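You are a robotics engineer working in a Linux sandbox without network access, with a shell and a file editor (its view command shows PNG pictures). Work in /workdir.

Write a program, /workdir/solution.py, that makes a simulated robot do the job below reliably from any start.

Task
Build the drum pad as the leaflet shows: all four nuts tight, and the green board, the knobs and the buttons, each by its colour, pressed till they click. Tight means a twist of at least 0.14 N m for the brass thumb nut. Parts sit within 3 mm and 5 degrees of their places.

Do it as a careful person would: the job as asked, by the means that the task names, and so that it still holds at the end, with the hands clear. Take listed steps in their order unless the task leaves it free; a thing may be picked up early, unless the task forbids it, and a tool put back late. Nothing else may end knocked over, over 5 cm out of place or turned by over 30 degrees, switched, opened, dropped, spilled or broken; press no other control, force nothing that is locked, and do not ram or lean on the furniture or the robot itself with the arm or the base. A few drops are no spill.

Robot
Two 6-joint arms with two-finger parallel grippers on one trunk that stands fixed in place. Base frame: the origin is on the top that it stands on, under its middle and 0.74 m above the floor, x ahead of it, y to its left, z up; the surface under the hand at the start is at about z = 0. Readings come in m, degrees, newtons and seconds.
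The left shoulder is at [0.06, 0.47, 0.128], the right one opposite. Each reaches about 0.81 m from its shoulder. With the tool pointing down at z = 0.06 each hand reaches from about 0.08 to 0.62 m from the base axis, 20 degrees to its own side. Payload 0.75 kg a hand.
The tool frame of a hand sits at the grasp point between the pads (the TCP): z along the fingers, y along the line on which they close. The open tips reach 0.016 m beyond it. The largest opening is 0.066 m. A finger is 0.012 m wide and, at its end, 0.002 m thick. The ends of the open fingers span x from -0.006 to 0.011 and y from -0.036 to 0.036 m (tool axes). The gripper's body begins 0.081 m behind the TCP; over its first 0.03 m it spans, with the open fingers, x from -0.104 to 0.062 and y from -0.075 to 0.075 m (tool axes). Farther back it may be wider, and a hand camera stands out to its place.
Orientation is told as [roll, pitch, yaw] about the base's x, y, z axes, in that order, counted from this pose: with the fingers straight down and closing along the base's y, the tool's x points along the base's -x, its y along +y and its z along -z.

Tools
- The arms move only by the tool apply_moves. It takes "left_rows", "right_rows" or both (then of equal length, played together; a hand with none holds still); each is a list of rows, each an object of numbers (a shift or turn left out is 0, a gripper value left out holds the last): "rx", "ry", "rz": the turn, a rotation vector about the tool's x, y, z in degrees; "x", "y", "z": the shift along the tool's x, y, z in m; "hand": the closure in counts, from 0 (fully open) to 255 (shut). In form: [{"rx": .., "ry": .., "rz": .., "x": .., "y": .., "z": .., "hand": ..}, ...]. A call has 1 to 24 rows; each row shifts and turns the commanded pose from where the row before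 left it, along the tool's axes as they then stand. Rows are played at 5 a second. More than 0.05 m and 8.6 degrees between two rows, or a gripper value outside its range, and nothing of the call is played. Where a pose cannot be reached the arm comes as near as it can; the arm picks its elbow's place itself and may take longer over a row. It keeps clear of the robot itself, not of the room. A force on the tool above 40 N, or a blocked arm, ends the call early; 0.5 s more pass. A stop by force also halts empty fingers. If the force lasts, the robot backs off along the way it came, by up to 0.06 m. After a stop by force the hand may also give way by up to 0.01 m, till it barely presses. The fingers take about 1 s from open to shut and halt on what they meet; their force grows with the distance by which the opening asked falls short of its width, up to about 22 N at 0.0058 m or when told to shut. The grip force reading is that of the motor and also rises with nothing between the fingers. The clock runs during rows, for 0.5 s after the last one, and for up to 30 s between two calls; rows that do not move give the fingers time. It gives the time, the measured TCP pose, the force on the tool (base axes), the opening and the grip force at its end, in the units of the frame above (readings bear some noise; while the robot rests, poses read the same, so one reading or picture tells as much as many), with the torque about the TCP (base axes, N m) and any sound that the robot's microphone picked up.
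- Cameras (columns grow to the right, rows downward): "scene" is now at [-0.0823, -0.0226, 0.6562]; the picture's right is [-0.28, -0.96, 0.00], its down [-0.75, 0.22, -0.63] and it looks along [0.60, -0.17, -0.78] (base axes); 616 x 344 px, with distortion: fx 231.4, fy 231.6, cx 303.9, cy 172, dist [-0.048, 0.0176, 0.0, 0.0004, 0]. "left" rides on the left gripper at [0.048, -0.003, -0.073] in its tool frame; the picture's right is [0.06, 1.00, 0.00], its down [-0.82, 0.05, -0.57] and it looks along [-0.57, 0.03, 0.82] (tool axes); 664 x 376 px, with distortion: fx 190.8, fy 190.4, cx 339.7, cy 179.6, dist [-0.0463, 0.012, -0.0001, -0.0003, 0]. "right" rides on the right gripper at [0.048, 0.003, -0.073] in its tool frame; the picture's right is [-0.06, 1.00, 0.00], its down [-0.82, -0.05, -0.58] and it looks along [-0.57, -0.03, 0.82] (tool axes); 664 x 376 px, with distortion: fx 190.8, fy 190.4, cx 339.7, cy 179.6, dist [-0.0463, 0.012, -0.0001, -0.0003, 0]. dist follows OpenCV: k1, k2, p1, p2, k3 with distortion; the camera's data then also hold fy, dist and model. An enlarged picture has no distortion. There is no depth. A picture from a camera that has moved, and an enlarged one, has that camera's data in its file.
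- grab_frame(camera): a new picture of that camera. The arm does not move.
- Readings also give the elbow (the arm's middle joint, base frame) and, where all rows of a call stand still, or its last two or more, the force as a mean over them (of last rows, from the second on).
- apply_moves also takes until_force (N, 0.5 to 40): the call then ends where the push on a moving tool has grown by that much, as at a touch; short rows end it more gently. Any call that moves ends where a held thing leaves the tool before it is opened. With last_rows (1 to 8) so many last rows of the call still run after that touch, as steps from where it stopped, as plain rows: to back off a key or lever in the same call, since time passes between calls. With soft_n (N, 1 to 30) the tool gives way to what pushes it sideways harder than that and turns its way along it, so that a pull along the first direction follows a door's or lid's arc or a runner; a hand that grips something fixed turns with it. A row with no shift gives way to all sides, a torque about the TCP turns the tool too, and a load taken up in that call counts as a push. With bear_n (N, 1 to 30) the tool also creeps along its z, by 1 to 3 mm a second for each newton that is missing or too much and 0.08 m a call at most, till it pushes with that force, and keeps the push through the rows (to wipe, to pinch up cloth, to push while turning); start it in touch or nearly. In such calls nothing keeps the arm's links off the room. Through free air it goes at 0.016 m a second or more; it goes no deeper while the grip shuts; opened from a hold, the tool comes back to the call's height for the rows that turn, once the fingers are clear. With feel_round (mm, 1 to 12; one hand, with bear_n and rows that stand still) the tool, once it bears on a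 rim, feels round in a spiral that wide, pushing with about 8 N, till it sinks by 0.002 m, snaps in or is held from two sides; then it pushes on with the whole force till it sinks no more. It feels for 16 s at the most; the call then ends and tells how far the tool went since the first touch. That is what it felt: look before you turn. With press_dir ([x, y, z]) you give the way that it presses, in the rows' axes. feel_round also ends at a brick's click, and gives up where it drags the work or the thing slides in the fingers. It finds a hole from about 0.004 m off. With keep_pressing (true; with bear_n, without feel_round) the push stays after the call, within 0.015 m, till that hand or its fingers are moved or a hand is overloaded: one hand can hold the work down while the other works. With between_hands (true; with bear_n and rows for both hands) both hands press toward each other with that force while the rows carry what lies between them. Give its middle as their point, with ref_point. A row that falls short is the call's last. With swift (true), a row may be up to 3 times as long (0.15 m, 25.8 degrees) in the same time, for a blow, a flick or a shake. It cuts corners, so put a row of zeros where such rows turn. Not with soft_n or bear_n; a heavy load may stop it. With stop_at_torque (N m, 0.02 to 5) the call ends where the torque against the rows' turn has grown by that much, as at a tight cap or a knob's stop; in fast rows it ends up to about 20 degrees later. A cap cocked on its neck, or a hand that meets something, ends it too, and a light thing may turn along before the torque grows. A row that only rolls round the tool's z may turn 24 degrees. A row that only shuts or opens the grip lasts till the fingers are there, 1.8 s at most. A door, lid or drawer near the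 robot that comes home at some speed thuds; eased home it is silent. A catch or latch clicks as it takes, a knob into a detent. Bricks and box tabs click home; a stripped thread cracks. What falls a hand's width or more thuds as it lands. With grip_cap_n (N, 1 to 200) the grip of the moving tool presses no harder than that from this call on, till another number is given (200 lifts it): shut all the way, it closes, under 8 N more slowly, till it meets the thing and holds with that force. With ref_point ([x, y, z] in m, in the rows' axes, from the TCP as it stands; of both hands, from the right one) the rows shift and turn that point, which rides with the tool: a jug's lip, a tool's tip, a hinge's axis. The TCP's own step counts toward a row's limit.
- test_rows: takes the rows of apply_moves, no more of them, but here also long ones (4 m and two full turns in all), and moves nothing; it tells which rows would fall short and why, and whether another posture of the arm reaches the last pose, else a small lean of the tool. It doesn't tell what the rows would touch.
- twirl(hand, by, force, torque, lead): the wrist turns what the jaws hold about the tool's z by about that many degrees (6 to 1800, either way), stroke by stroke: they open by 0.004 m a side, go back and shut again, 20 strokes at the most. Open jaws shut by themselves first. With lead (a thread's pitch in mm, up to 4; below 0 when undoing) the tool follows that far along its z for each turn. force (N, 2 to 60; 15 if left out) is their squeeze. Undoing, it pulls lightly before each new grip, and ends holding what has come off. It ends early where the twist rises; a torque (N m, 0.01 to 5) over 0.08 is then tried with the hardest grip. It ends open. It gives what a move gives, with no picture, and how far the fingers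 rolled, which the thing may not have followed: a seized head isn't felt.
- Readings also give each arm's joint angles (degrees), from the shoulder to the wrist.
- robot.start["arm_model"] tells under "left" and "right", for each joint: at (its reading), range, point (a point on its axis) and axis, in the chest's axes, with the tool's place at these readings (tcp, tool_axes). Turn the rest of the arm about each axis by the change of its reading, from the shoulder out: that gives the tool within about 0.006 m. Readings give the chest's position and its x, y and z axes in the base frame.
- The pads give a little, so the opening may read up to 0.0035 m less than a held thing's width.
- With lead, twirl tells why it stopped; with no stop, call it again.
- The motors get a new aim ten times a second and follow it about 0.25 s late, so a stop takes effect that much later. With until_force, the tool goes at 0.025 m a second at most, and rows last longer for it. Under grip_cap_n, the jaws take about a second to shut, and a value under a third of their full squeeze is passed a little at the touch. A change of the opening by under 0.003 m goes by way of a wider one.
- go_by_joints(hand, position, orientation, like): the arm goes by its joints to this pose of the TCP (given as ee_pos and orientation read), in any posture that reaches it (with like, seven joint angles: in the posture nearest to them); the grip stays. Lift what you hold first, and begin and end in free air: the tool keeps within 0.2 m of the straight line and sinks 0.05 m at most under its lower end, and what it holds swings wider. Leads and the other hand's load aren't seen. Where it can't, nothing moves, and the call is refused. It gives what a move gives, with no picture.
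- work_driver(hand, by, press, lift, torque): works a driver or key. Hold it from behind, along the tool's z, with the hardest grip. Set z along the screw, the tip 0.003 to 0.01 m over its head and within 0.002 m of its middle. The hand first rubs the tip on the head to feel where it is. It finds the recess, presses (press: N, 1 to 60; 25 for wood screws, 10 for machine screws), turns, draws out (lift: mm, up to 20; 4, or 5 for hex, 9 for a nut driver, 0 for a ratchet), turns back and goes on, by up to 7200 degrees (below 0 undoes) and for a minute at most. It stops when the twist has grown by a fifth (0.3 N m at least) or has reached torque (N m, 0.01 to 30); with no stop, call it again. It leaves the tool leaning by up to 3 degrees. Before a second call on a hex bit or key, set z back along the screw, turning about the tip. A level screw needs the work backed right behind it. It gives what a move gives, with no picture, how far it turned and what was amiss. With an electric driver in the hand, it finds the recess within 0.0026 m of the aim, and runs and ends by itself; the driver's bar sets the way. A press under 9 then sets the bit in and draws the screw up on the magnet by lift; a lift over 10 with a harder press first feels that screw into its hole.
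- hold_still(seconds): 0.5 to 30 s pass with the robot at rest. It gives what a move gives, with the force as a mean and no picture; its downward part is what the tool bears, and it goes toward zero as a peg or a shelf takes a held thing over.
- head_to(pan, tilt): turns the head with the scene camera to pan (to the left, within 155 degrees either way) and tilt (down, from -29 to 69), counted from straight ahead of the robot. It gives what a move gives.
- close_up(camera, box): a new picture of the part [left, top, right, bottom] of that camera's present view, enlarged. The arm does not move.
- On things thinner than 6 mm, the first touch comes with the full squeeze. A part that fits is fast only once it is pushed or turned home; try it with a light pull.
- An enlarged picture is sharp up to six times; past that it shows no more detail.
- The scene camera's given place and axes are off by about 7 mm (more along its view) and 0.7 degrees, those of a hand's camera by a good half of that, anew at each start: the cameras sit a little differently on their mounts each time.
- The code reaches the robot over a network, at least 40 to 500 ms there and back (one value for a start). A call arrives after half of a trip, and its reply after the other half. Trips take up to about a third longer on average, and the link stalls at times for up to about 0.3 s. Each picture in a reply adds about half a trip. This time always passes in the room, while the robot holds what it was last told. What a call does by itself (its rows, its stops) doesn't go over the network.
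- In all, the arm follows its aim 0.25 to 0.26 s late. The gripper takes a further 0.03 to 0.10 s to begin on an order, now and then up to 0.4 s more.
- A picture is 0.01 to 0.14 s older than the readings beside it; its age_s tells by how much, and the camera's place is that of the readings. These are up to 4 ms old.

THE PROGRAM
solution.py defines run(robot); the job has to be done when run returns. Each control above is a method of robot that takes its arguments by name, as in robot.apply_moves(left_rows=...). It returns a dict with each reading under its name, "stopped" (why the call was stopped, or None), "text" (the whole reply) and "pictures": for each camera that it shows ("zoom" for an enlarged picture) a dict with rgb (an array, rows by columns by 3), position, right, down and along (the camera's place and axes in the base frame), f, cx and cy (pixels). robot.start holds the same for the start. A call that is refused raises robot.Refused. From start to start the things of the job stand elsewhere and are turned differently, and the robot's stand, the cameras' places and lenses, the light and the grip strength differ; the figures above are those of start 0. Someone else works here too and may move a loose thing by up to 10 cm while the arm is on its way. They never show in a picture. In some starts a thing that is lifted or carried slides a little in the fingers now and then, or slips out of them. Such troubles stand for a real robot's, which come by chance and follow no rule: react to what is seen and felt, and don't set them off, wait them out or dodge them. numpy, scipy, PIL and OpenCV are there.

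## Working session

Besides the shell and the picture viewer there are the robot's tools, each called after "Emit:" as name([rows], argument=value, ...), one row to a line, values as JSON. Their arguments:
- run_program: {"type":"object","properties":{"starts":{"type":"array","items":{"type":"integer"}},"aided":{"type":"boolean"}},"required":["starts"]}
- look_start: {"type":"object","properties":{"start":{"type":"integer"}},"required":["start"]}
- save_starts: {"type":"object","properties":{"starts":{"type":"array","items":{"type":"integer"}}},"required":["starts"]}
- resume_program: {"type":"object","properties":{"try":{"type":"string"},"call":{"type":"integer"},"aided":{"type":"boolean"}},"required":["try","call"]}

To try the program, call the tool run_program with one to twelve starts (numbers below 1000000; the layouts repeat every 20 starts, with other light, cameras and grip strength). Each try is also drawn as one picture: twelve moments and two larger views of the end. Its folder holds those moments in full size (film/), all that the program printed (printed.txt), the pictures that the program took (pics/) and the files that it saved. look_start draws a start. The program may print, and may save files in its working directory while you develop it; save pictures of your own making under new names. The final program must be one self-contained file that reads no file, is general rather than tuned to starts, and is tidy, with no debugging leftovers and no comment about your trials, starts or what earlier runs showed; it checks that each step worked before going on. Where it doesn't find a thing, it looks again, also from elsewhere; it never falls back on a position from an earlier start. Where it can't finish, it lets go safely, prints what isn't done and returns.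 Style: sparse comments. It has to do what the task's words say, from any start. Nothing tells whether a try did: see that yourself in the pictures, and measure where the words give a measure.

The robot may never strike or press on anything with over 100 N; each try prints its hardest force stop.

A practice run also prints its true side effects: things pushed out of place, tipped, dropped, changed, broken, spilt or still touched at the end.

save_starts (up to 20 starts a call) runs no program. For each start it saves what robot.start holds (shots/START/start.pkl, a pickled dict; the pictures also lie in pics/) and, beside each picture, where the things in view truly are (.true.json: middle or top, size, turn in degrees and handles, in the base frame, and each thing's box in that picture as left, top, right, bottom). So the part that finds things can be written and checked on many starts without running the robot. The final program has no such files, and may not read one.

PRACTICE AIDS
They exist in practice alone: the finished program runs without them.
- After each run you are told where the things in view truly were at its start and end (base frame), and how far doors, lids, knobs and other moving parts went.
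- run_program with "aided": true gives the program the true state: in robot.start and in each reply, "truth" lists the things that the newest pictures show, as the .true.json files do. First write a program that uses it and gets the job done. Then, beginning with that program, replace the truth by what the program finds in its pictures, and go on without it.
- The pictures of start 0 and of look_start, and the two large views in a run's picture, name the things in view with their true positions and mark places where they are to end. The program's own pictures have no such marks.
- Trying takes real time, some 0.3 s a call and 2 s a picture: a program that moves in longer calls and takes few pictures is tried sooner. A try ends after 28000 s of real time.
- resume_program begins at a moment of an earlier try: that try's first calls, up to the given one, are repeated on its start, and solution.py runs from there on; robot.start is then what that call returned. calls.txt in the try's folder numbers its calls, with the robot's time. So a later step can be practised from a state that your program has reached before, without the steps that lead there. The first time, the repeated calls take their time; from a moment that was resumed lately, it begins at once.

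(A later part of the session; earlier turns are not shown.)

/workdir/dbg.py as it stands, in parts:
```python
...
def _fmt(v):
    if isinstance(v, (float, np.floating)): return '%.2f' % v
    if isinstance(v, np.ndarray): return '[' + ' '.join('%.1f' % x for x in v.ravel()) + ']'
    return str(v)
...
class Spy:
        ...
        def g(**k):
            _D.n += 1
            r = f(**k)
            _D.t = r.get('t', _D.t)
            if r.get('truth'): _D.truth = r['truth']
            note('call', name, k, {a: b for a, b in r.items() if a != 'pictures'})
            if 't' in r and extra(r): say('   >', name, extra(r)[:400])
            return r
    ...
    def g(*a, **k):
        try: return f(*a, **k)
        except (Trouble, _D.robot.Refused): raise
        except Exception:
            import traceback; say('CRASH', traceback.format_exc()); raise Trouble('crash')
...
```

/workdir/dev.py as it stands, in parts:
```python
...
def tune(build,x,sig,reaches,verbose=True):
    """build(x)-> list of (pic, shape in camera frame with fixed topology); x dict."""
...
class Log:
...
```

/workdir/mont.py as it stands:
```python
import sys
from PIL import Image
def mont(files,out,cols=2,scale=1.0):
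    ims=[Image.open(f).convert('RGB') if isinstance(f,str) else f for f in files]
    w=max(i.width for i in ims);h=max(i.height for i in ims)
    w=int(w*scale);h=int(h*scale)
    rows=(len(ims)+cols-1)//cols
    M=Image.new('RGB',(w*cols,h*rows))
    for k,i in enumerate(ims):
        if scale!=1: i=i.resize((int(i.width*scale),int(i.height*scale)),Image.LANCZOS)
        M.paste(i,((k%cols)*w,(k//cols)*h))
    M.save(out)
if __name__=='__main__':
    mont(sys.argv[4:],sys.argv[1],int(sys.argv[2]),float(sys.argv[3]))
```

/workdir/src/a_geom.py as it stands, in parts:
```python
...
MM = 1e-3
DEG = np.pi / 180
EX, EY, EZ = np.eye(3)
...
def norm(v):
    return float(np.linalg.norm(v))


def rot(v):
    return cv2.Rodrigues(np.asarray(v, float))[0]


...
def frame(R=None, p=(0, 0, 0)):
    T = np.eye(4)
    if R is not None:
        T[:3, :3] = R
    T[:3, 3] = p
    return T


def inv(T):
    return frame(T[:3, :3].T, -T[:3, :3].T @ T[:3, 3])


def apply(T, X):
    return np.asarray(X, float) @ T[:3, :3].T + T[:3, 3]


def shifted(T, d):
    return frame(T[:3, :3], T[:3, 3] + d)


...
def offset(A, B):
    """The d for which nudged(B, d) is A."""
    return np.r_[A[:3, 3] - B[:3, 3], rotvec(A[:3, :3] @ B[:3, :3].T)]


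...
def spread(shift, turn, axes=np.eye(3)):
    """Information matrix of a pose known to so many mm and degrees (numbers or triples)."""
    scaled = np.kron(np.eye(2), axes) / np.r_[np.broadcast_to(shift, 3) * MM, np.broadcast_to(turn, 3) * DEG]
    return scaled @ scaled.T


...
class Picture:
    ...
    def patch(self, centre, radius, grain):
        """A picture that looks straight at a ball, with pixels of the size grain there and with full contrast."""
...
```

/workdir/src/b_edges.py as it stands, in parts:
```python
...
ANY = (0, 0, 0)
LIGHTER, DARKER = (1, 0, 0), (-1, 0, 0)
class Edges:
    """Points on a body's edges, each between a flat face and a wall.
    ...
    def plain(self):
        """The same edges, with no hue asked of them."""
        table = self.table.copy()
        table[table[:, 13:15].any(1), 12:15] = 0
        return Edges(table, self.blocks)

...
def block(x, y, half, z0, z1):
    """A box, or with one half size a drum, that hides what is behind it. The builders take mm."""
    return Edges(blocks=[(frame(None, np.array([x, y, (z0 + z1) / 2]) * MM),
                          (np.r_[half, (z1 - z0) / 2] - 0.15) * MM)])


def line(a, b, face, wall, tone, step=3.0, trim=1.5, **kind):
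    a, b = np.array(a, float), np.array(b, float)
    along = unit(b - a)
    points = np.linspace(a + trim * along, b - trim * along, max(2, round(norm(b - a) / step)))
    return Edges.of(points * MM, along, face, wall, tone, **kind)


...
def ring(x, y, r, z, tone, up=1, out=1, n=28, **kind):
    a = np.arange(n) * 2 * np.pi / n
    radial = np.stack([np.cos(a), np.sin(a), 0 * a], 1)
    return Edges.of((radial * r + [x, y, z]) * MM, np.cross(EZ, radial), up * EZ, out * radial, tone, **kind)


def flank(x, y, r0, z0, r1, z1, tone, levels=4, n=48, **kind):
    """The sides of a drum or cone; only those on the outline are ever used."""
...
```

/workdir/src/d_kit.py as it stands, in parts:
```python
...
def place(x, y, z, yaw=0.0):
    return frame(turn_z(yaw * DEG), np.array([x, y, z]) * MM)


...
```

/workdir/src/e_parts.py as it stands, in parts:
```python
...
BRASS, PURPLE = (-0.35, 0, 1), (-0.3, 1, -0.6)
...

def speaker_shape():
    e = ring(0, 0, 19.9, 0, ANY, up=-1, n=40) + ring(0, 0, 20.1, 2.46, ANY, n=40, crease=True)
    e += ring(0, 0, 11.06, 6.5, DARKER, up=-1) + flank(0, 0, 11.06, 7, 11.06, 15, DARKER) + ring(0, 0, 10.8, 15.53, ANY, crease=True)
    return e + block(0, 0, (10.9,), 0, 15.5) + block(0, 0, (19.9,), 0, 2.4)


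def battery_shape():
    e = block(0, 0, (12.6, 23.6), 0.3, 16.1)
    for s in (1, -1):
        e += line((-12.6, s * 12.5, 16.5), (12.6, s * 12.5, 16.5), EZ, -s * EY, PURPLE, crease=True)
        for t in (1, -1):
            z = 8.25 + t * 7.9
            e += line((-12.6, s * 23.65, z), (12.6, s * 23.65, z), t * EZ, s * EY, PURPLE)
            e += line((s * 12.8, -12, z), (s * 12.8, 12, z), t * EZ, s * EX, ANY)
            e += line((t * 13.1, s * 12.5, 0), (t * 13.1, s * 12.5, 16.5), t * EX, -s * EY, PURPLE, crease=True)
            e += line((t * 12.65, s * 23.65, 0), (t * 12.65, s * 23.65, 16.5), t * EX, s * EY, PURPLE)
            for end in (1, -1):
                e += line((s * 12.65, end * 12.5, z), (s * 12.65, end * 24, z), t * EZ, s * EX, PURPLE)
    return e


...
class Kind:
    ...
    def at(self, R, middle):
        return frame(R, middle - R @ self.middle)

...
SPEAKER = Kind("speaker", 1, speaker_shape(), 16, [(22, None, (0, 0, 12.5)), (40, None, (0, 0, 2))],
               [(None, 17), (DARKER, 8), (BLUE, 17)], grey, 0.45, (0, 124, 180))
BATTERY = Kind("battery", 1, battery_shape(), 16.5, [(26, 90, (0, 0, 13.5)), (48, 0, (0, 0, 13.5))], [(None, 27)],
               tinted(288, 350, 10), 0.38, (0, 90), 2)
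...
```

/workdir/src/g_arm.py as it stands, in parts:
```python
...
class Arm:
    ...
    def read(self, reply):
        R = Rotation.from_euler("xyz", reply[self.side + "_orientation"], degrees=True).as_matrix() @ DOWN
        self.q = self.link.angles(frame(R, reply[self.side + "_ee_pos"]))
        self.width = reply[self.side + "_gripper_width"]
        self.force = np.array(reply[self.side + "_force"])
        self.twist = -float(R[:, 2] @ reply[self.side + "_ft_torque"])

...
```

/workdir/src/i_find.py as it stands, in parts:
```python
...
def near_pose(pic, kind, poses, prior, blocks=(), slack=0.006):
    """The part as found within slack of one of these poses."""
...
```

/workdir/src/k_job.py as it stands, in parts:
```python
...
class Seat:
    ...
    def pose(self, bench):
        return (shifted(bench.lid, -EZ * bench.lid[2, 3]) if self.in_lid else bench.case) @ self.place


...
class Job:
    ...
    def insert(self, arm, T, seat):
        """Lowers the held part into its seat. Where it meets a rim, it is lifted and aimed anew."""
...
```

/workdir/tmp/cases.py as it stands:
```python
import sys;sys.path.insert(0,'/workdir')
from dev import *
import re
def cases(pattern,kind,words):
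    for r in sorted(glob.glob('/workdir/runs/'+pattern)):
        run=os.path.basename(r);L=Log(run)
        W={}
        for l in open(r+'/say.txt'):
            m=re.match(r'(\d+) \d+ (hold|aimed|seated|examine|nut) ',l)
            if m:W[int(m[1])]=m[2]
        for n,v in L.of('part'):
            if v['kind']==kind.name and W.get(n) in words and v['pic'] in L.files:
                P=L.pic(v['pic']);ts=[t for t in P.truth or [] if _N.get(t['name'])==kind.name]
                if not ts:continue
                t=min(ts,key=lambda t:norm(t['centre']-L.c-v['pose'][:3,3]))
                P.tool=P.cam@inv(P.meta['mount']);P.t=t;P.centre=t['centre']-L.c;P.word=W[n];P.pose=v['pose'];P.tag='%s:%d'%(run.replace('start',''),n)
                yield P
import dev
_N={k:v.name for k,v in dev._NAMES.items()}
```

View /workdir/tmp/a.png

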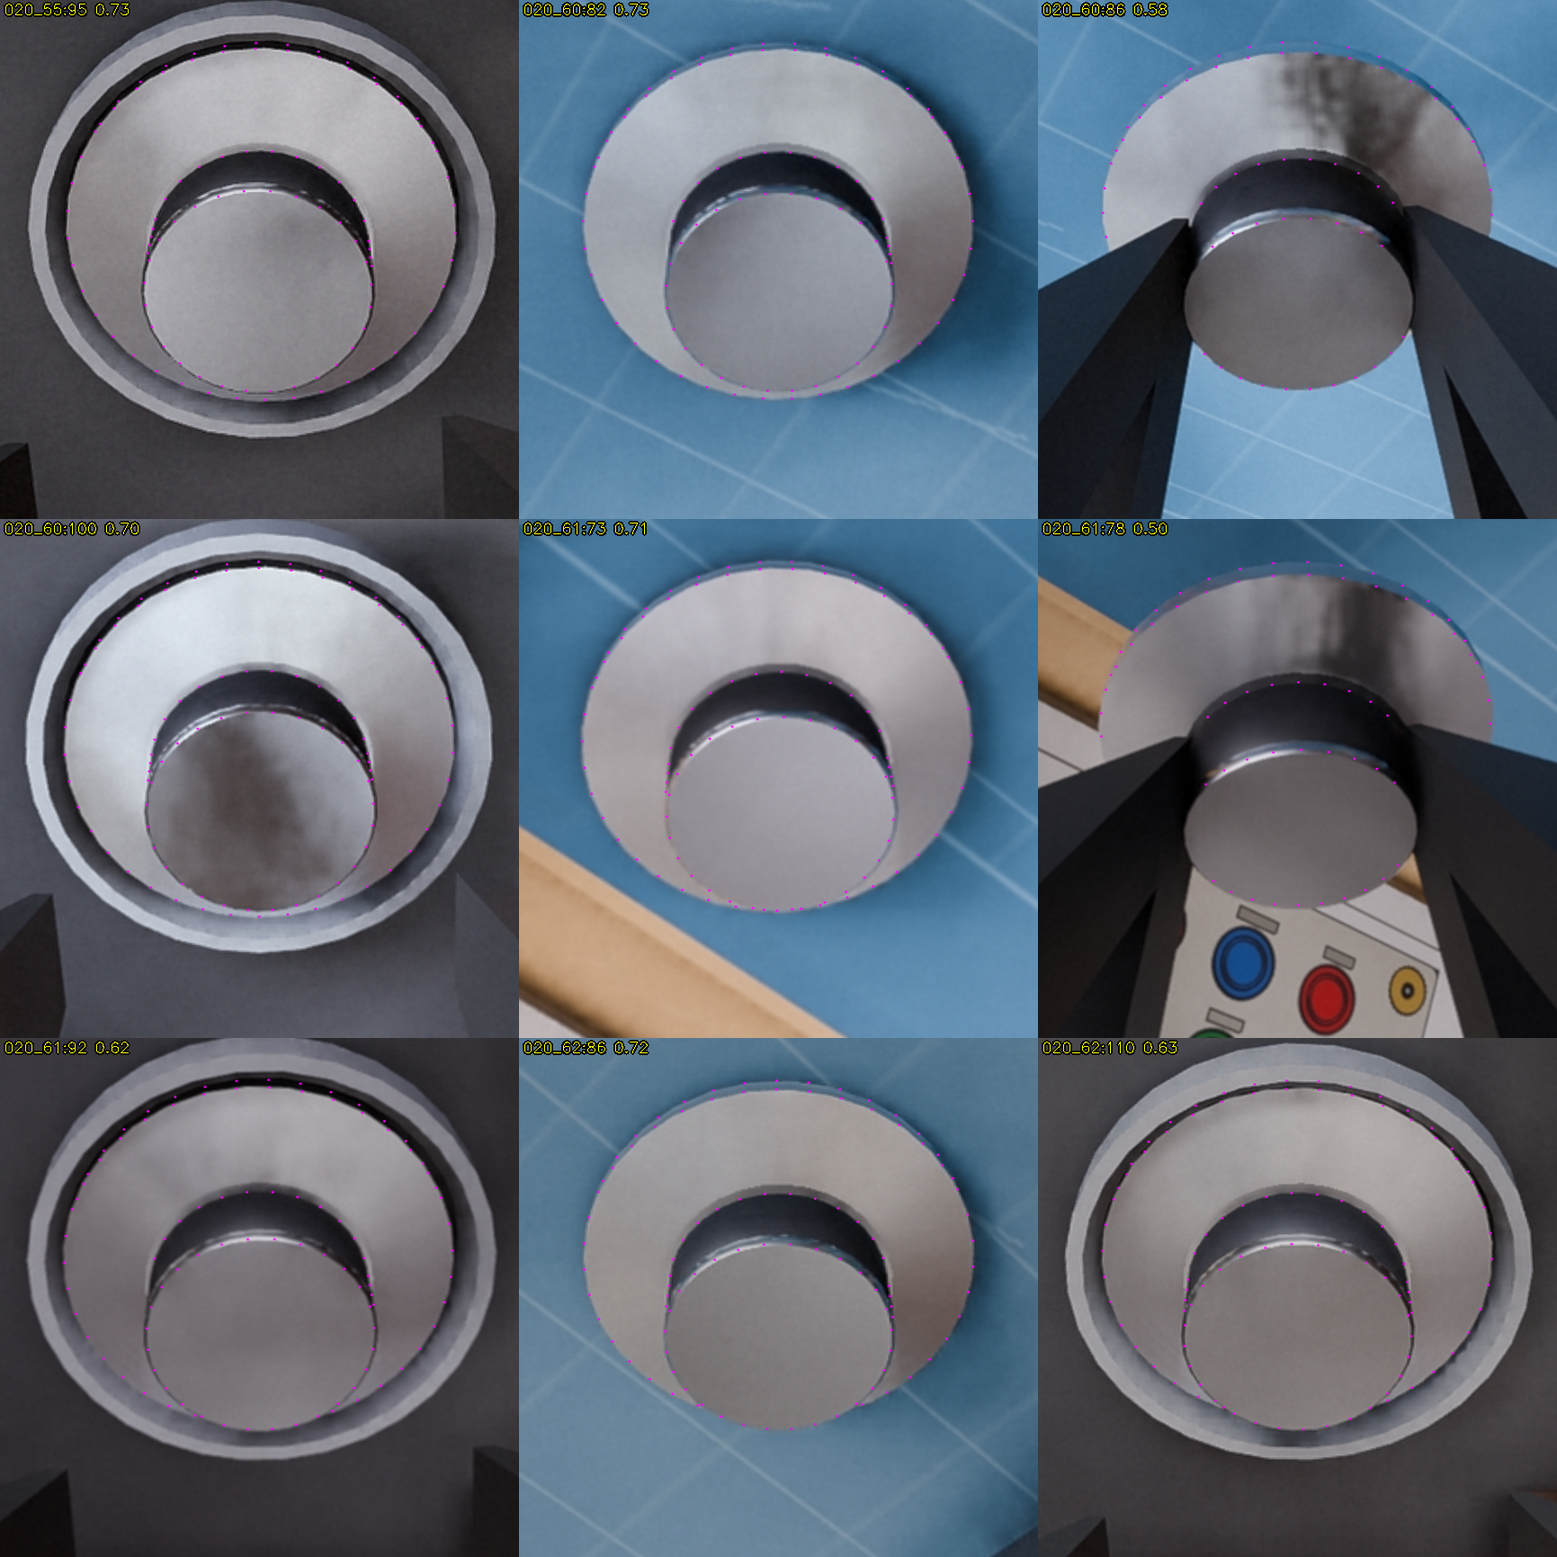

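```bash
cd /workdir/tmp && cat > s1.py <<'E'
from cases import *
Ps=[P for P in cases('020*',SPEAKER,('hold','examine')) if P.t['tilt']==0]
def shape(x):
    e = ring(0, 0, x['r1'], x['z1'], ANY, n=40, crease=True)
    e += ring(0, 0, x['r2'], x['z2'], DARKER, up=-1) + flank(0, 0, x['r2'], 7, x['r2'], 15, DARKER) + ring(0, 0, x['r3'], x['z3'], ANY)+ ring(0, 0, x['r3'], x['z4'], LIGHTER,up=-1)
    return e + block(0, 0, (10.7,), 0, 15.) + block(0, 0, (19.5,), 0.3, 1.2)
x=dict(r1=20,z1=2.2,r2=11,z2=6.3,r3=11,z3=15.5,z4=15);sig=dict(r1=.02,z1=.5,r2=.05,z2=.5,r3=.05,z3=.02,z4=.5)
V=[]
for i,P in enumerate(Ps):
    T=frame(None,P.centre-SPEAKER.middle)
    p=near_pose(P,SPEAKER,[T],spread((2,2,1),.1));Q=P.patch(p.middle,.026,.00025);V.append((Q,p.pose))
    for a in 'xyz':x[a+str(i)+'_']=0;sig[a+str(i)+'_']=1.5
def build(x):
    s=shape(x)
    return [(Q,s.at(inv(Q.cam)@shifted(T,np.array([x[a+str(i)+'_'] for a in 'xyz'])*MM))) for i,(Q,T) in enumerate(V)]
tune(build,x,sig,[4,3,3,2,2,2])
print({k:round(v,2) for k,v in x.items() if '_' not in k});print([round(v,1) for k,v in x.items() if '_' in k and 'z' in k])
E
python3 s1.py
```

```text
rms 0.27 in 0.68
{'r1': np.float64(20.01), 'z1': np.float64(2.71), 'r2': np.float64(10.91), 'z2': np.float64(6.59), 'r3': np.float64(11.0), 'z3': np.float64(15.5), 'z4': np.float64(15.38)}
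[np.float64(0.4), np.float64(0.1), np.float64(0.4), np.float64(0.1), np.float64(0.3), np.float64(0.4), np.float64(-0.0), np.float64(0.2), np.float64(0.2), np.float64(0.4), np.float64(0.2), np.float64(0.1), np.float64(0.8), np.float64(0.4), np.float64(0.7)]
```

```bash
cd /workdir/tmp && cat > s2.py <<'E'
from cases import *
Ps=[P for P in cases('020*',SPEAKER,('hold','examine','seated')) if P.t['tilt']==0]
def shape(w,z1=2.7,z2=6.6,z3=15.5,z4=15.3):
    e = ring(0, 0, 19.9, 0, ANY, up=-1, n=40,weight=w) +ring(0, 0, 20, z1, ANY, n=40, crease=True)
    e += ring(0, 0, 10.95, z2, DARKER, up=-1) + flank(0, 0, 11, 7, 11, 15, DARKER) + ring(0, 0, 11, z3, ANY)+ ring(0, 0, 11, z4, LIGHTER,up=-1)
    return e + block(0, 0, (10.9,), 0, 15.5) + block(0, 0, (19.9,), 0, 2.4)
for name,s in (('old',SPEAKER.shape),('w1',shape(1)),('w.3',shape(.3)),('z4',shape(.3,z4=14.9)),('z4b',shape(.3,2.5,6.3,15.7,14.9))):
    SPEAKER.shape,SPEAKER.plain=s,s.plain();print(name)
    for w in('hold','examine','seated'):
        o=[]
        for P in Ps:
            if P.word!=w:continue
            T=frame(None,P.centre-SPEAKER.middle);ax=P.tool[:3,:3]
            f=near_pose(P,SPEAKER,[T],spread((2,.7,2),.7,ax));g=near_pose(P,SPEAKER,[T],spread((2,2,2),(1.5,8,1.5),ax))
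            o.append('%.2f/%.2f %+.1f'%(f.merit,g.merit,offset(g.pose,T)[3:]@ax[:,1]/DEG))
        print('  ',w[:4],' | '.join(o))
E
python3 s2.py
```

```text
old
   hold 0.58/0.69 -4.0 | 0.50/0.58 -1.0 | 0.60/0.73 -3.8 | 0.48/0.59 -1.6 | 0.55/0.61 -4.5 | 0.52/0.61 -3.4 | 0.52/0.63 -4.3
   exam 0.74/0.76 -0.6 | 0.73/0.74 -0.8 | 0.72/0.75 -0.8 | 0.73/0.77 -1.7 | 0.70/0.73 -1.8 | 0.74/0.76 -0.9 | 0.52/0.57 -3.2 | 0.73/0.75 -1.1
   seat 0.76/0.76 -0.5 | 0.74/0.75 -0.5 | 0.64/0.66 -0.6 | 0.64/0.65 +0.0 | 0.70/0.75 -3.9 | 0.61/0.61 +0.8 | 0.71/0.72 -0.6 | 0.73/0.73 -0.4
w1
   hold 0.62/0.67 -2.1 | 0.54/0.55 -0.8 | 0.64/0.67 -1.9 | 0.53/0.58 -1.4 | 0.57/0.58 -2.5 | 0.52/0.55 -1.9 | 0.54/0.58 -2.4
   exam 0.72/0.73 -0.3 | 0.71/0.71 -0.5 | 0.71/0.73 -0.4 | 0.72/0.73 -0.6 | 0.71/0.71 -1.0 | 0.72/0.72 -0.8 | 0.54/0.56 -1.9 | 0.72/0.72 -0.3
   seat 0.73/0.73 -0.8 | 0.73/0.73 -1.1 | 0.64/0.65 -0.4 | 0.68/0.68 -0.3 | 0.67/0.69 -0.2 | 0.63/0.64 -0.5 | 0.72/0.72 -0.3 | 0.72/0.72 -0.1
w.3
   hold 0.70/0.74 -1.8 | 0.60/0.61 -0.9 | 0.68/0.69 -1.4 | 0.61/0.65 -0.6 | 0.62/0.63 -2.2 | 0.59/0.62 -1.2 | 0.59/0.60 -2.3
   exam 0.74/0.75 -0.2 | 0.73/0.73 -0.4 | 0.76/0.76 -0.3 | 0.73/0.74 -0.6 | 0.76/0.77 -0.9 | 0.74/0.74 -0.7 | 0.64/0.65 -2.0 | 0.74/0.74 -0.2
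   seat 0.75/0.75 -0.7 | 0.75/0.75 -1.0 | 0.66/0.67 -0.3 | 0.68/0.68 -0.3 | 0.67/0.68 -0.2 | 0.61/0.62 -0.5 | 0.73/0.73 -0.3 | 0.74/0.74 -0.1
z4
   hold 0.72/0.73 -0.8 | 0.59/0.60 +0.4 | 0.68/0.68 -0.6 | 0.63/0.65 -0.6 | 0.61/0.61 -1.0 | 0.59/0.60 -0.2 | 0.59/0.58 -1.3
   exam 0.74/0.74 -0.2 | 0.72/0.72 -0.3 | 0.75/0.75 -0.3 | 0.72/0.73 -0.4 | 0.76/0.76 -0.4 | 0.73/0.73 -0.4 | 0.64/0.65 -2.0 | 0.73/0.73 -0.1
   seat 0.74/0.74 -0.6 | 0.75/0.75 -1.0 | 0.66/0.67 -0.1 | 0.68/0.68 -0.1 | 0.68/0.69 -0.2 | 0.62/0.63 -0.3 | 0.73/0.73 +0.2 | 0.74/0.74 +0.0
z4b
   hold 0.74/0.74 -0.5 | 0.63/0.64 +0.9 | 0.71/0.71 -0.2 | 0.66/0.67 +0.4 | 0.63/0.64 -0.8 | 0.63/0.63 +0.2 | 0.62/0.62 -1.0
   exam 0.75/0.75 -0.2 | 0.73/0.73 -0.5 | 0.76/0.76 -0.7 | 0.72/0.73 -1.1 | 0.77/0.77 -0.8 | 0.73/0.74 -0.7 | 0.62/0.64 -2.6 | 0.75/0.75 -0.1
   seat 0.76/0.75 -0.5 | 0.75/0.75 -1.4 | 0.67/0.68 -0.4 | 0.69/0.69 -0.5 | 0.69/0.71 -0.8 | 0.63/0.64 -0.7 | 0.73/0.73 -0.1 | 0.75/0.75 +0.2
```

```bash
cd /workdir && python3 - <<'E'
s=open('src/e_parts.py').read()
old=s[s.index("def speaker_shape"):s.index("def battery_shape")]
s=s.replace(old,'''def speaker_shape():
    e = ring(0, 0, 19.9, 0, ANY, up=-1, n=40, weight=0.3) + ring(0, 0, 20, 2.6, ANY, n=40, crease=True)
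    e += ring(0, 0, 11, 6.5, DARKER, up=-1) + flank(0, 0, 11, 7, 11, 15, DARKER)
    e += ring(0, 0, 11, 14.9, LIGHTER, up=-1) + ring(0, 0, 11, 15.6, ANY)
    return e + block(0, 0, (10.9,), 0, 15.5) + block(0, 0, (19.9,), 0, 2.4)


''')
open('src/e_parts.py','w').write(s)
E
cd tmp && cat > s3.py <<'E'
from cases import *
import dev
Ps=list(cases('020*',BATTERY,('hold','examine','seated','aimed')))
def shape(tone,crease):
    e = block(0, 0, (12.6, 23.6), 0.3, 16.1)
    for s in (1, -1):
        e += line((-12.6, s * 12.5, 16.5), (12.6, s * 12.5, 16.5), EZ, -s * EY, PURPLE, crease=True)
        for t in (1, -1):
            z = 8.25 + t * 7.9
            e += line((-12.6, s * 23.65, z), (12.6, s * 23.65, z), t * EZ, s * EY, tone)
            e += line((s * 12.8, -12, z), (s * 12.8, 12, z), t * EZ, s * EX, ANY,crease=crease)
            e += line((t * 13.1, s * 12.5, 0), (t * 13.1, s * 12.5, 16.5), t * EX, -s * EY, PURPLE, crease=True)
            e += line((t * 12.65, s * 23.65, 0), (t * 12.65, s * 23.65, 16.5), t * EX, s * EY, tone)
            for end in (1, -1):
                e += line((s * 12.65, end * 12.5, z), (s * 12.65, end * 24, z), t * EZ, s * EX, tone)
    return e
bay=sum((block(-29.85+s*15.25,-37.9,(1.2,27.2),20,27.3)+block(-29.85,-37.9+s*26.15,(16.3,1.2),20,27.3) for s in (1,-1)),Edges()).blocks
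V=[('old',BATTERY.shape,BATTERY.plain),('chroma',*[shape((0,1,-.6),False)]*2),('both',shape((0,1,-.6),True),shape((0,1,-.6),True).plain())]
for P in Ps:
    o=[]
    for name,s,p in V:
        BATTERY.shape,BATTERY.plain=s,p;ax=P.tool[:3,:3]
        if P.word=='seated':
            T=min((place(-29.85,-37.9,20.6,a) for a in(0,180)),key=lambda T:norm(offset(T,P.pose)))
            g=near_pose(P,BATTERY,[T]+[BATTERY.at(rot(EY*a*DEG)@T[:3,:3],T[:3,3]+EZ*.012) for a in(-15,15)],spread(3,4),bay)
        else:
            m=apply(P.pose,BATTERY.middle)
            g=near_pose(P,BATTERY,[BATTERY.at(rot(ax[:,1]*a*DEG)@P.pose[:3,:3],m) for a in(0,-12,12)],spread((2,.7,2),(1.5,8,1.5),ax))
        o.append('%.2f %4.1f %-17s'%(g.merit,g.tilt/DEG,dev._fmt((g.middle-P.centre)/MM)))
    print('%-11s %s %2d'%(P.tag,P.word[:4],P.t['tilt']),' | '.join(o))
E
python3 s3.py
```

```text
020_55:98   exam  0 0.82  1.0 [-0.5 -0.7 1.9]   | 0.79  1.0 [-0.5 -0.7 1.9]   | 0.82  1.0 [-0.5 -0.7 1.9]  
020_55:104  hold  0 0.81  0.6 [-1.0 -0.4 0.7]   | 0.79  0.6 [-1.0 -0.4 0.7]   | 0.81  0.6 [-1.0 -0.4 0.7]  
020_55:107  hold  0 0.82  0.6 [-0.6 -0.0 0.2]   | 0.80  0.5 [-0.6 -0.0 0.2]   | 0.82  0.6 [-0.6 -0.0 0.2]  
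020_55:113  aime  1 0.77  1.1 [-0.3 0.6 -0.5]   | 0.70  1.0 [-0.4 0.7 -0.6]   | 0.77  1.1 [-0.3 0.6 -0.5]  
020_55:118  hold  1 0.82  0.8 [-0.9 -0.0 -0.4]  | 0.79  0.9 [-1.0 -0.0 -0.4]  | 0.82  0.8 [-0.9 -0.0 -0.4] 
020_55:124  aime  1 0.78  0.1 [-0.5 0.7 0.1]    | 0.66  0.0 [-0.5 0.7 0.1]    | 0.78  0.1 [-0.5 0.7 0.1]   
020_55:129  hold  1 0.81  0.9 [-1.0 0.4 -0.4]   | 0.79  0.8 [-1.0 0.4 -0.3]   | 0.81  0.9 [-0.9 0.4 -0.4]  
020_55:135  aime  2 0.79  1.7 [-0.5 0.4 -0.4]   | 0.74  1.6 [-0.6 0.5 -0.5]   | 0.79  1.7 [-0.5 0.4 -0.4]  
020_55:140  seat  0 0.80  2.9 [-1.3 -0.5 2.8]   | 0.65  1.7 [-1.2 0.0 1.7]    | 0.80  3.6 [-1.3 -0.9 3.4]  
020_55:153  exam  0 0.68  2.6 [-1.6 1.0 1.4]    | 0.65  0.7 [-0.0 -0.1 -0.5]  | 0.71  0.9 [-0.6 0.7 0.8]   
020_55:169  exam  0 0.82  1.0 [-0.7 0.6 1.2]    | 0.71  0.7 [-0.6 0.0 0.4]    | 0.82  1.0 [-0.7 0.5 1.1]   
020_61:95   exam  0 0.83  0.9 [-0.9 -0.2 1.4]   | 0.79  0.6 [-0.8 -0.3 1.2]   | 0.83  0.9 [-0.9 -0.2 1.4]  
020_61:100  hold  0 0.79  0.4 [-0.6 -0.6 0.4]   | 0.76  0.2 [-0.5 -0.7 0.3]   | 0.79  0.4 [-0.6 -0.6 0.4]  
020_61:103  hold  1 0.81  0.2 [-1.1 0.6 -0.2]   | 0.77  0.1 [-1.1 0.5 -0.1]   | 0.81  0.1 [-1.1 0.6 -0.2]  
020_61:109  aime  1 0.64  0.8 [-1.0 0.6 -0.2]   | 0.60  0.9 [-1.1 0.6 -0.1]   | 0.64  0.9 [-1.0 0.6 -0.2]  
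020_61:114  seat  0 0.75  1.4 [-0.4 -0.0 1.6]   | 0.69  1.4 [-0.4 -0.0 1.7]   | 0.75  1.4 [-0.4 0.0 1.6]   
020_62:114  exam  0 0.82  1.6 [0.5 -0.9 2.4]    | 0.81  1.6 [0.5 -0.8 2.3]    | 0.82  4.1 [0.5 -1.0 2.7]   
020_62:120  hold  0 0.64  5.4 [-0.0 -0.9 0.5]   | 0.66  0.8 [0.0 -0.6 0.7]    | 0.64  5.0 [0.0 -0.9 0.5]   
020_62:124  hold  7 0.76  2.2 [1.1 0.2 -1.6]    | 0.69  8.2 [0.2 0.3 -0.7]    | 0.78  3.5 [1.4 0.2 -2.2]   
020_62:130  aime 12 0.77  1.0 [0.5 0.6 -1.5]    | 0.69 13.2 [-0.5 0.5 -0.4]   | 0.77  5.7 [-0.0 0.5 -0.8]  
020_62:135  seat 15 0.73 14.6 [-0.4 0.9 0.1]    | 0.73 14.7 [-0.3 0.8 0.0]    | 0.75 13.7 [-0.4 0.8 0.4]   
020_63:103  exam  0 0.04 11.8 [47.2 -70.0 -4.2] | 0.00  3.7 [52.3 -69.7 -2.5] | 0.04 11.8 [47.2 -70.0 -4.2]
020_63:114  exam  0 0.77 10.2 [0.6 0.4 -0.7]    | 0.74  0.7 [-0.4 0.6 -0.3]   | 0.78  1.9 [-0.3 0.6 -0.2]  
020_63:119  hold  0 0.79  2.5 [-0.4 -0.1 -1.2]  | 0.79  2.8 [-0.4 -0.1 -1.2]  | 0.77  1.0 [-0.8 0.0 -0.8]  
020_63:122  hold  1 0.82  2.3 [0.5 0.0 -1.1]    | 0.81  1.8 [0.4 0.1 -1.1]    | 0.80  1.8 [0.0 0.1 -0.5]   
020_63:128  aime  2 0.79  0.3 [0.6 0.3 -0.5]    | 0.79  0.5 [0.6 0.3 -0.4]    | 0.79  3.3 [0.3 0.3 -0.0]   
020_63:133  seat  0 0.78 11.6 [0.3 0.4 0.5]     | 0.77  3.9 [0.0 0.3 1.0]     | 0.78  1.1 [0.1 0.3 1.0]    
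020_63:146  exam  0 0.78  1.1 [-0.3 0.6 1.3]    | 0.60  1.2 [-0.3 1.0 2.0]    | 0.78  1.2 [-0.3 0.6 1.3]   
020_63:152  hold  2 0.81  2.4 [-0.6 0.6 -0.2]   | 0.70  2.1 [-0.6 0.7 0.1]    | 0.82  2.4 [-0.6 0.7 -0.2]  
020_63:155  hold  0 0.80  0.5 [-0.5 0.1 0.6]    | 0.57  0.3 [-0.7 0.1 0.5]    | 0.80  0.5 [-0.5 0.1 0.6]   
020_63:161  aime  0 0.73  0.7 [-0.7 -0.1 0.2]   | 0.52  0.7 [-0.8 -0.2 0.3]   | 0.73  0.7 [-0.7 -0.1 0.2]  
020_63:166  hold  1 0.78  0.8 [-0.9 0.4 0.3]    | 0.54  1.0 [-1.1 0.3 0.1]    | 0.78  0.8 [-0.9 0.4 0.3]   
020_63:172  aime  1 0.75  0.3 [-0.7 -0.0 0.6]   | 0.52  0.7 [-0.5 -0.1 0.4]   | 0.74  0.3 [-0.7 -0.0 0.6]  
020_63:177  seat  0 0.71  1.6 [0.0 1.2 2.0]     | 0.67  1.2 [0.0 1.1 2.1]     | 0.72  1.5 [0.0 1.1 1.9]    
020_65:96   exam 25 0.84 24.5 [1.0 0.3 0.3]     | 0.84 24.4 [1.1 0.4 0.0]     | 0.81 23.7 [1.1 0.4 0.1]    
020_65:99   exam 25 0.59 109.3 [-3.9 0.1 -1.6]   | 0.57 101.4 [-2.5 0.1 -1.6]   | 0.59 108.2 [-4.1 0.1 -1.5]  
020_65:103  hold 24 0.55 98.4 [-4.6 0.1 -3.3]   | 0.53 104.8 [-3.4 0.1 -2.6]   | 0.52 103.7 [-3.6 0.1 -2.3]  
020_65:113  exam  0 0.15 14.4 [317.6 -275.0 -3.6] | 0.05 14.5 [317.7 -274.9 -3.7] | 0.15 14.5 [317.6 -274.9 -3.6]
020_65:124  exam  0 0.82  1.0 [-0.6 0.1 0.5]    | 0.78  0.8 [-0.6 0.1 0.6]    | 0.82  1.0 [-0.6 0.1 0.5]   
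020_65:130  hold  0 0.81  0.8 [-0.4 -0.1 0.3]   | 0.78  0.7 [-0.3 -0.0 0.2]   | 0.81  0.8 [-0.4 -0.1 0.3]  
020_65:133  hold  1 0.81  0.4 [-0.6 -0.1 -0.3]  | 0.77  0.4 [-0.6 -0.3 -0.1]  | 0.81  0.4 [-0.6 -0.1 -0.3] 
020_65:139  aime  1 0.67  1.0 [-0.9 -0.1 0.4]   | 0.63  1.2 [-1.0 -0.4 0.6]   | 0.67  1.0 [-0.9 -0.1 0.4]  
020_65:144  seat  0 0.71  1.2 [-0.0 -0.2 1.6]   | 0.65  1.2 [0.0 -0.5 2.0]    | 0.71  1.2 [-0.0 -0.2 1.6]  
020_67:91   exam 15 0.83 15.8 [-1.3 0.3 -0.3]   | 0.84 15.9 [-1.2 0.3 -0.4]   | 0.84 15.9 [-1.2 0.2 -0.3]  
020_67:109  exam 15 0.82 15.8 [-0.6 -1.2 0.3]   | 0.79 15.7 [-0.6 -1.3 0.1]   | 0.82 15.9 [-0.6 -1.2 0.4]  
020_67:115  hold 15 0.81 15.8 [-0.3 -1.0 -0.4]  | 0.79 15.7 [-0.4 -1.0 -0.6]  | 0.81 15.8 [-0.3 -1.0 -0.4] 
020_67:118  hold  1 0.80  0.3 [-0.4 -0.2 0.1]   | 0.77  0.4 [-0.4 -0.2 0.1]   | 0.80  0.3 [-0.4 -0.2 0.1]  
020_67:124  aime  1 0.76  0.7 [-0.4 -0.3 -0.2]  | 0.74  0.7 [-0.5 -0.3 -0.4]  | 0.76  0.7 [-0.4 -0.3 -0.2] 
020_67:129  seat  0 0.79  1.2 [-0.3 -0.2 1.4]   | 0.75  1.2 [-0.3 -0.2 1.5]   | 0.79  1.2 [-0.3 -0.1 1.4]  
020_69:108  exam  0 0.80  0.8 [-0.2 -0.9 1.6]   | 0.77  0.6 [-0.2 -0.8 1.5]   | 0.80  0.8 [-0.2 -0.9 1.6]  
020_69:113  hold  0 0.80  0.2 [-0.0 -0.5 1.3]   | 0.77  0.3 [0.1 -0.3 1.2]    | 0.80  0.2 [-0.0 -0.5 1.3]  
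020_69:116  hold  0 0.71  0.1 [-0.4 0.5 0.2]    | 0.75  0.3 [-0.4 0.6 0.1]    | 0.71  0.1 [-0.4 0.5 0.2]   
020_69:119  aime  1 0.58  0.8 [-0.3 -0.7 -0.3]  | 0.69  0.9 [-0.3 -0.4 -0.5]  | 0.58  0.8 [-0.3 -0.7 -0.3] 
020_69:124  seat  0 0.59  0.5 [-1.0 -0.3 0.9]   | 0.59  0.5 [-1.0 -0.2 0.8]   | 0.59  0.5 [-1.0 -0.3 0.9]  
```

```bash
cd /workdir && for s in 61 63 65 67 69; do r=runs/020_start$s; echo "## $r"; awk '/===== top plate 0/,/===== placed top plate/' $r/say.txt | grep -E " hold | seated |head plate|TROUBLE|aimed|  at | look " | tail -14| cut -c1-150 ; done; grep -h "top plate\|case" runs/020_start69/printed.txt | head; python3 - <<'E'
import sys;sys.path.insert(0,'/workdir')
from dev import *
L=Log('020_start69');n=max(L.files)
for n in list(L.files)[-2:]:
  for t in L.calls[n][2]['truth']:print(t)
print(L.c)
E
```

```text
## runs/020_start61
126 165 hold 0.79 0.79 [0.0 -0.0 0.1 0.1 0.1 0.0] [3.7 0.1 11.5] 21.50 ERR[-0.1 0.3 -0.8] tilt 0/1 foot 79
128 167 head plate 0.91 211.36 [-0.2 -0.6 0.0 0.0 -0.0 -0.1]
133 172 aimed [0.5 0.7 15.3 0.6 0.8 0.1] ERR[0.1 0.4 -0.9] tilt 1/1 foot 66
134 174   at [1.2 -1.2 12.9] 9.00 [1.8 -4.0 2.5]
135 176   at [1.0 -0.6 9.7] 4.00 [1.7 -2.2 1.7]
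137 177 look left 1.75 0.99 33.93 [0.2 -0.1 0.1 0.0 0.0 -0.1] True
138 177 hold 0.83 0.83 [-0.0 0.0 0.0 -0.1 -0.4 0.0] [3.7 0.1 11.4] 21.50 ERR[-0.2 -0.2 -0.3] tilt 0/1 foot 71
140 179 head plate 0.92 214.76 [-0.6 -0.9 0.0 0.0 -0.0 -0.1]
143 182 aimed [0.6 0.7 14.6 0.0 0.2 0.0] ERR[0.1 0.4 -0.6] tilt 0/1 foot 67
144 183   at [-0.2 0.3 9.6] 9.00 [6.0 -6.6 0.0]
145 185   at [-0.4 0.7 3.9] 4.00 [4.8 -4.3 0.1]
146 186   at [0.3 -0.6 1.9] -1.00 [-3.9 5.5 2.7]
149 189 seated 0.87 [0.8 0.0 2.3 -0.0 -0.4 0.2] ERR[-0.7 -0.3 0.1] tilt 0/0 foot 55
151 193 head plate 0.72 309.30 [1.8 -0.1 0.0 0.0 -0.0 0.1]
## runs/020_start63
188 234 hold 0.74 0.74 [0.1 0.0 0.0 0.0 0.1 -0.1] [3.7 0.0 10.3] 21.30 ERR[-0.6 -0.0 -0.2] tilt 0/1 foot 78
190 236 head plate 0.91 221.75 [-0.9 -0.5 0.0 -0.0 -0.0 0.2]
196 243 aimed [0.9 0.6 14.3 0.8 0.6 -0.5] ERR[-0.5 0.3 0.1] tilt 1/1 foot 65
197 244   at [0.1 -0.5 11.6] 9.00 [3.0 -3.5 1.0]
198 246   at [0.2 -0.5 9.5] 4.00 [0.4 -0.2 0.7]
200 248 look left 1.69 0.97 29.90 [-0.1 -0.0 -0.0 -0.0 0.0 -0.0] True
201 248 hold 0.76 0.76 [-0.1 0.0 0.0 -0.1 -0.7 -0.1] [3.7 0.0 10.3] 21.30 ERR[-0.7 -0.1 0.5] tilt 0/1 foot 75
203 250 head plate 0.91 223.50 [-1.0 -0.6 -0.0 0.0 0.0 -0.3]
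212 260 aimed [0.7 0.3 17.9 -0.1 -0.2 -0.0] ERR[0.2 0.1 -0.3] tilt 0/0 foot 70
213 262   at [-0.4 0.0 8.6] 9.00 [6.8 -7.2 1.3]
214 263   at [-0.5 -0.3 2.5] 4.00 [8.4 -10.1 1.5]
215 264   at [-0.2 -0.7 2.2] -1.00 [6.9 -7.7 5.3]
218 267 seated 0.85 [0.4 -0.9 2.5 -0.2 -0.3 0.3] ERR[-0.2 -0.1 0.3] tilt 0/0 foot 55
220 272 head plate 0.77 325.24 [1.6 -0.7 0.0 0.0 -0.0 0.2]
## runs/020_start65
147 265 look left 2.80 0.55 163.18 [-1.8 0.8 0.2 -0.1 0.1 0.1] True
153 275 hold 0.82 0.82 [0.8 -0.0 0.2 0.1 -0.2 0.1] [4.4 0.0 12.5] 21.50 ERR[-0.2 0.5 0.2] tilt 0/0 foot 59
155 278 look left 1.85 0.91 33.32 [0.0 -0.1 0.2 -0.0 -0.1 -0.0] True
156 278 hold 0.78 0.78 [0.0 -0.0 0.1 -0.1 0.2 -0.1] [4.5 -0.0 12.5] 21.50 ERR[0.1 0.4 -0.4] tilt 0/1 foot 77
158 282 head plate 0.92 215.21 [0.3 -0.8 0.0 0.0 0.0 -0.0]
163 289 aimed [-0.5 0.7 14.7 0.1 -0.0 0.0] ERR[-0.9 0.5 -0.5] tilt 0/0 foot 67
164 292   at [-0.1 -0.1 10.0] 9.00 [6.3 -7.5 -1.1]
165 294   at [0.0 -0.2 4.3] 4.00 [5.3 -5.2 -0.6]
166 295   at [0.6 -0.8 1.5] -1.00 [3.8 -4.8 6.2]
169 299 seated 0.88 [0.4 -0.2 2.4 -0.1 -0.4 0.4] ERR[0.0 0.7 0.2] tilt 0/0 foot 55
171 304 head plate 0.75 321.63 [1.2 -0.3 0.0 0.0 -0.0 0.3]
## runs/020_start67
132 189 look left 2.71 0.69 198.90 [-0.3 1.1 0.8 0.0 -0.2 0.0] True
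138 196 hold 0.81 0.81 [-0.6 -0.1 0.2 -0.1 -0.2 -0.0] [3.1 -0.1 13.4] 21.30 ERR[-0.2 -0.1 -0.6] tilt 0/0 foot 60
140 199 look left 1.66 0.98 30.70 [0.2 -0.0 0.2 0.0 0.0 -0.0] True
141 199 hold 0.80 0.80 [0.2 -0.0 0.0 -0.1 0.1 -0.1] [3.3 -0.2 13.5] 21.30 ERR[-0.6 -0.0 -0.9] tilt 0/1 foot 79
143 201 head plate 0.92 220.45 [-0.5 0.3 0.0 0.0 0.0 -0.2]
148 206 aimed [0.1 -0.5 13.3 0.8 0.7 -0.2] ERR[-0.2 -0.8 -0.9] tilt 1/1 foot 64
149 208   at [-0.0 -0.8 11.0] 9.00 [-6.0 7.4 -2.4]
150 209   at [0.8 -0.8 7.2] 4.00 [3.4 -3.8 0.0]
151 211   at [0.8 -1.0 4.6] -1.00 [-0.5 -1.0 2.1]
154 214 seated 0.87 [1.1 -1.1 1.8 0.0 -0.4 0.1] ERR[-0.3 -0.3 -0.4] tilt 0/0 foot 55
156 218 head plate 0.71 304.11 [2.3 -0.7 0.0 0.0 -0.0 -0.0]
## runs/020_start69
127 166 look left 2.79 0.73 206.09 [-0.3 0.7 0.2 -0.1 0.1 0.1] True
134 174 hold 0.82 0.82 [-0.4 0.2 0.2 -0.1 -0.1 -0.4] [2.9 0.2 11.7] 21.40 ERR[-0.6 1.5 -0.3] tilt 0/0 foot 59
136 177 look left 1.81 0.99 34.77 [0.7 -0.1 0.8 0.0 -0.0 -0.0] True
137 177 hold 0.81 0.81 [0.1 0.1 -0.0 0.0 0.1 -0.0] [3.0 0.2 11.7] 21.40 ERR[0.4 -0.1 -0.3] tilt 0/0 foot 81
139 179 head plate 0.91 211.37 [-0.6 0.2 0.0 0.0 -0.0 -0.1]
147 188 aimed [0.7 -0.3 14.9 0.6 0.6 -0.3] ERR[0.2 -0.6 -0.3] tilt 0/1 foot 66
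148 190   at [0.1 0.8 8.1] 9.00 [3.0 -4.8 -0.2]
149 191   at [0.3 0.5 3.8] 4.00 [-3.7 6.5 -1.4]
150 192   at [1.0 -0.6 2.0] -1.00 [5.0 -5.8 5.6]
153 196 seated 0.87 [1.1 -0.5 1.7 -0.0 -0.3 -0.2] ERR[-0.5 0.3 -0.5] tilt 0/0 foot 55
155 200 head plate 0.70 297.84 [2.1 -0.6 0.0 0.0 -0.0 -0.2]
{'name': 'block battery', 'centre': [0.31, 0.012, 0.029], 'size': [0.048, 0.026, 0.016], 'yaw': 90.0, 'tilt': 0, 'foot_top_z': [0.021, 0.038]}
{'name': 'small loudspeaker', 'centre': [0.31, 0.089, 0.029], 'size': [0.04, 0.04, 0.016], 'yaw': 46.0, 'tilt': 0, 'foot_top_z': [0.021, 0.037]}
{'name': 'top plate', 'centre': [0.341, 0.049, 0.063], 'size': [0.2, 0.16, 0.016], 'yaw': -90.0, 'tilt': 0, 'foot_top_z': [0.055, 0.071]}
{'name': 'encoder board', 'centre': [0.376, 0.05, 0.049], 'size': [0.132, 0.032, 0.043], 'yaw': 90.0, 'tilt': 0, 'foot_top_z': [0.027, 0.071]}
{'name': 'brass thumb nut', 'centre': [0.405, 0.135, 0.064], 'size': [0.022, 0.022, 0.013], 'yaw': 34.0, 'tilt': 0, 'foot_top_z': [0.058, 0.071]}
{'name': 'brass thumb nut', 'centre': [0.174, 0.072, 0.016], 'size': [0.022, 0.022, 0.013], 'yaw': 127.0, 'tilt': 0, 'foot_top_z': [0.009, 0.022]}
{'name': 'brass thumb nut', 'centre': [0.15, -0.001, 0.011], 'size': [0.022, 0.022, 0.013], 'yaw': -97.0, 'tilt': 90, 'foot_top_z': [-0.003, 0.024]}
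{'name': 'brass thumb nut', 'centre': [0.144, -0.089, 0.007], 'size': [0.022, 0.022, 0.013], 'yaw': -118.0, 'tilt': 0, 'foot_top_z': [0.0, 0.013]}
{'name': 'yellow arcade button', 'centre': [0.044, -0.199, 0.014], 'size': [0.029, 0.029, 0.028], 'yaw': -61.0, 'tilt': 0, 'foot_top_z': [0.0, 0.028]}
{'name': 'green arcade button', 'centre': [0.281, -0.129, 0.023], 'size': [0.029, 0.029, 0.028], 'yaw': 28.0, 'tilt': 0, 'foot_top_z': [0.009, 0.037]}
{'name': 'yellow arcade button', 'centre': [0.279, -0.251, 0.023], 'size': [0.029, 0.029, 0.028], 'yaw': -90.0, 'tilt': 0, 'foot_top_z': [0.009, 0.037]}
{'name': 'red arcade button', 'centre': [0.236, -0.215, 0.023], 'size': [0.029, 0.029, 0.028], 'yaw': 177.0, 'tilt': 0, 'foot_top_z': [0.009, 0.037]}
{'name': 'blue arcade button', 'centre': [0.06, -0.283, 0.014], 'size': [0.029, 0.029, 0.028], 'yaw': -122.0, 'tilt': 0, 'foot_top_z': [0.0, 0.028]}
{'name': 'red arcade button', 'centre': [0.11, -0.192, 0.014], 'size': [0.029, 0.029, 0.028], 'yaw': 38.0, 'tilt': 0, 'foot_top_z': [0.0, 0.028]}
{'name': 'encoder knob', 'centre': [0.351, -0.111, 0.018], 'size': [0.021, 0.021, 0.017], 'yaw': 36.0, 'tilt': 0, 'foot_top_z': [0.009, 0.026]}
{'name': 'encoder knob', 'centre': [0.324, -0.192, 0.018], 'size': [0.021, 0.021, 0.017], 'yaw': 35.0, 'tilt': 0, 'foot_top_z': [0.009, 0.026]}
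{'name': 'block battery', 'centre': [0.31, 0.012, 0.029], 'size': [0.048, 0.026, 0.016], 'yaw': 90.0, 'tilt': 0, 'foot_top_z': [0.021, 0.038]}
{'name': 'small loudspeaker', 'centre': [0.31, 0.089, 0.029], 'size': [0.04, 0.04, 0.016], 'yaw': 46.0, 'tilt': 0, 'foot_top_z': [0.021, 0.037]}
{'name': 'top plate', 'centre': [0.341, 0.049, 0.063], 'size': [0.2, 0.16, 0.016], 'yaw': -90.0, 'tilt': 0, 'foot_top_z': [0.055, 0.071]}
{'name': 'encoder board', 'centre': [0.376, 0.05, 0.049], 'size': [0.132, 0.032, 0.043], 'yaw': 90.0, 'tilt': 0, 'foot_top_z': [0.027, 0.071]}
{'name': 'brass thumb nut', 'centre': [0.405, 0.135, 0.064], 'size': [0.022, 0.022, 0.013], 'yaw': 34.0, 'tilt': 0, 'foot_top_z': [0.058, 0.071]}
{'name': 'brass thumb nut', 'centre': [0.174, 0.072, 0.016], 'size': [0.022, 0.022, 0.013], 'yaw': 127.0, 'tilt': 0, 'foot_top_z': [0.009, 0.022]}
{'name': 'brass thumb nut', 'centre': [0.15, -0.001, 0.011], 'size': [0.022, 0.022, 0.013], 'yaw': -97.0, 'tilt': 90, 'foot_top_z': [-0.003, 0.024]}
{'name': 'brass thumb nut', 'centre': [0.144, -0.089, 0.007], 'size': [0.022, 0.022, 0.013], 'yaw': -118.0, 'tilt': 0, 'foot_top_z': [0.0, 0.013]}
{'name': 'yellow arcade button', 'centre': [0.044, -0.199, 0.014], 'size': [0.029, 0.029, 0.028], 'yaw': -61.0, 'tilt': 0, 'foot_top_z': [0.0, 0.028]}
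{'name': 'green arcade button', 'centre': [0.281, -0.129, 0.023], 'size': [0.029, 0.029, 0.028], 'yaw': 28.0, 'tilt': 0, 'foot_top_z': [0.009, 0.037]}
{'name': 'yellow arcade button', 'centre': [0.279, -0.251, 0.023], 'size': [0.029, 0.029, 0.028], 'yaw': -90.0, 'tilt': 0, 'foot_top_z': [0.009, 0.037]}
{'name': 'red arcade button', 'centre': [0.236, -0.215, 0.023], 'size': [0.029, 0.029, 0.028], 'yaw': 177.0, 'tilt': 0, 'foot_top_z': [0.009, 0.037]}
{'name': 'blue arcade button', 'centre': [0.06, -0.283, 0.014], 'size': [0.029, 0.029, 0.028], 'yaw': -122.0, 'tilt': 0, 'foot_top_z': [0.0, 0.028]}
{'name': 'red arcade button', 'centre': [0.11, -0.192, 0.014], 'size': [0.029, 0.029, 0.028], 'yaw': 38.0, 'tilt': 0, 'foot_top_z': [0.0, 0.028]}
{'name': 'encoder knob', 'centre': [0.351, -0.111, 0.018], 'size': [0.021, 0.021, 0.017], 'yaw': 36.0, 'tilt': 0, 'foot_top_z': [0.009, 0.026]}
{'name': 'encoder knob', 'centre': [0.324, -0.192, 0.018], 'size': [0.021, 0.021, 0.017], 'yaw': 35.0, 'tilt': 0, 'foot_top_z': [0.009, 0.026]}
[0.34 0.05 0.  ]
```

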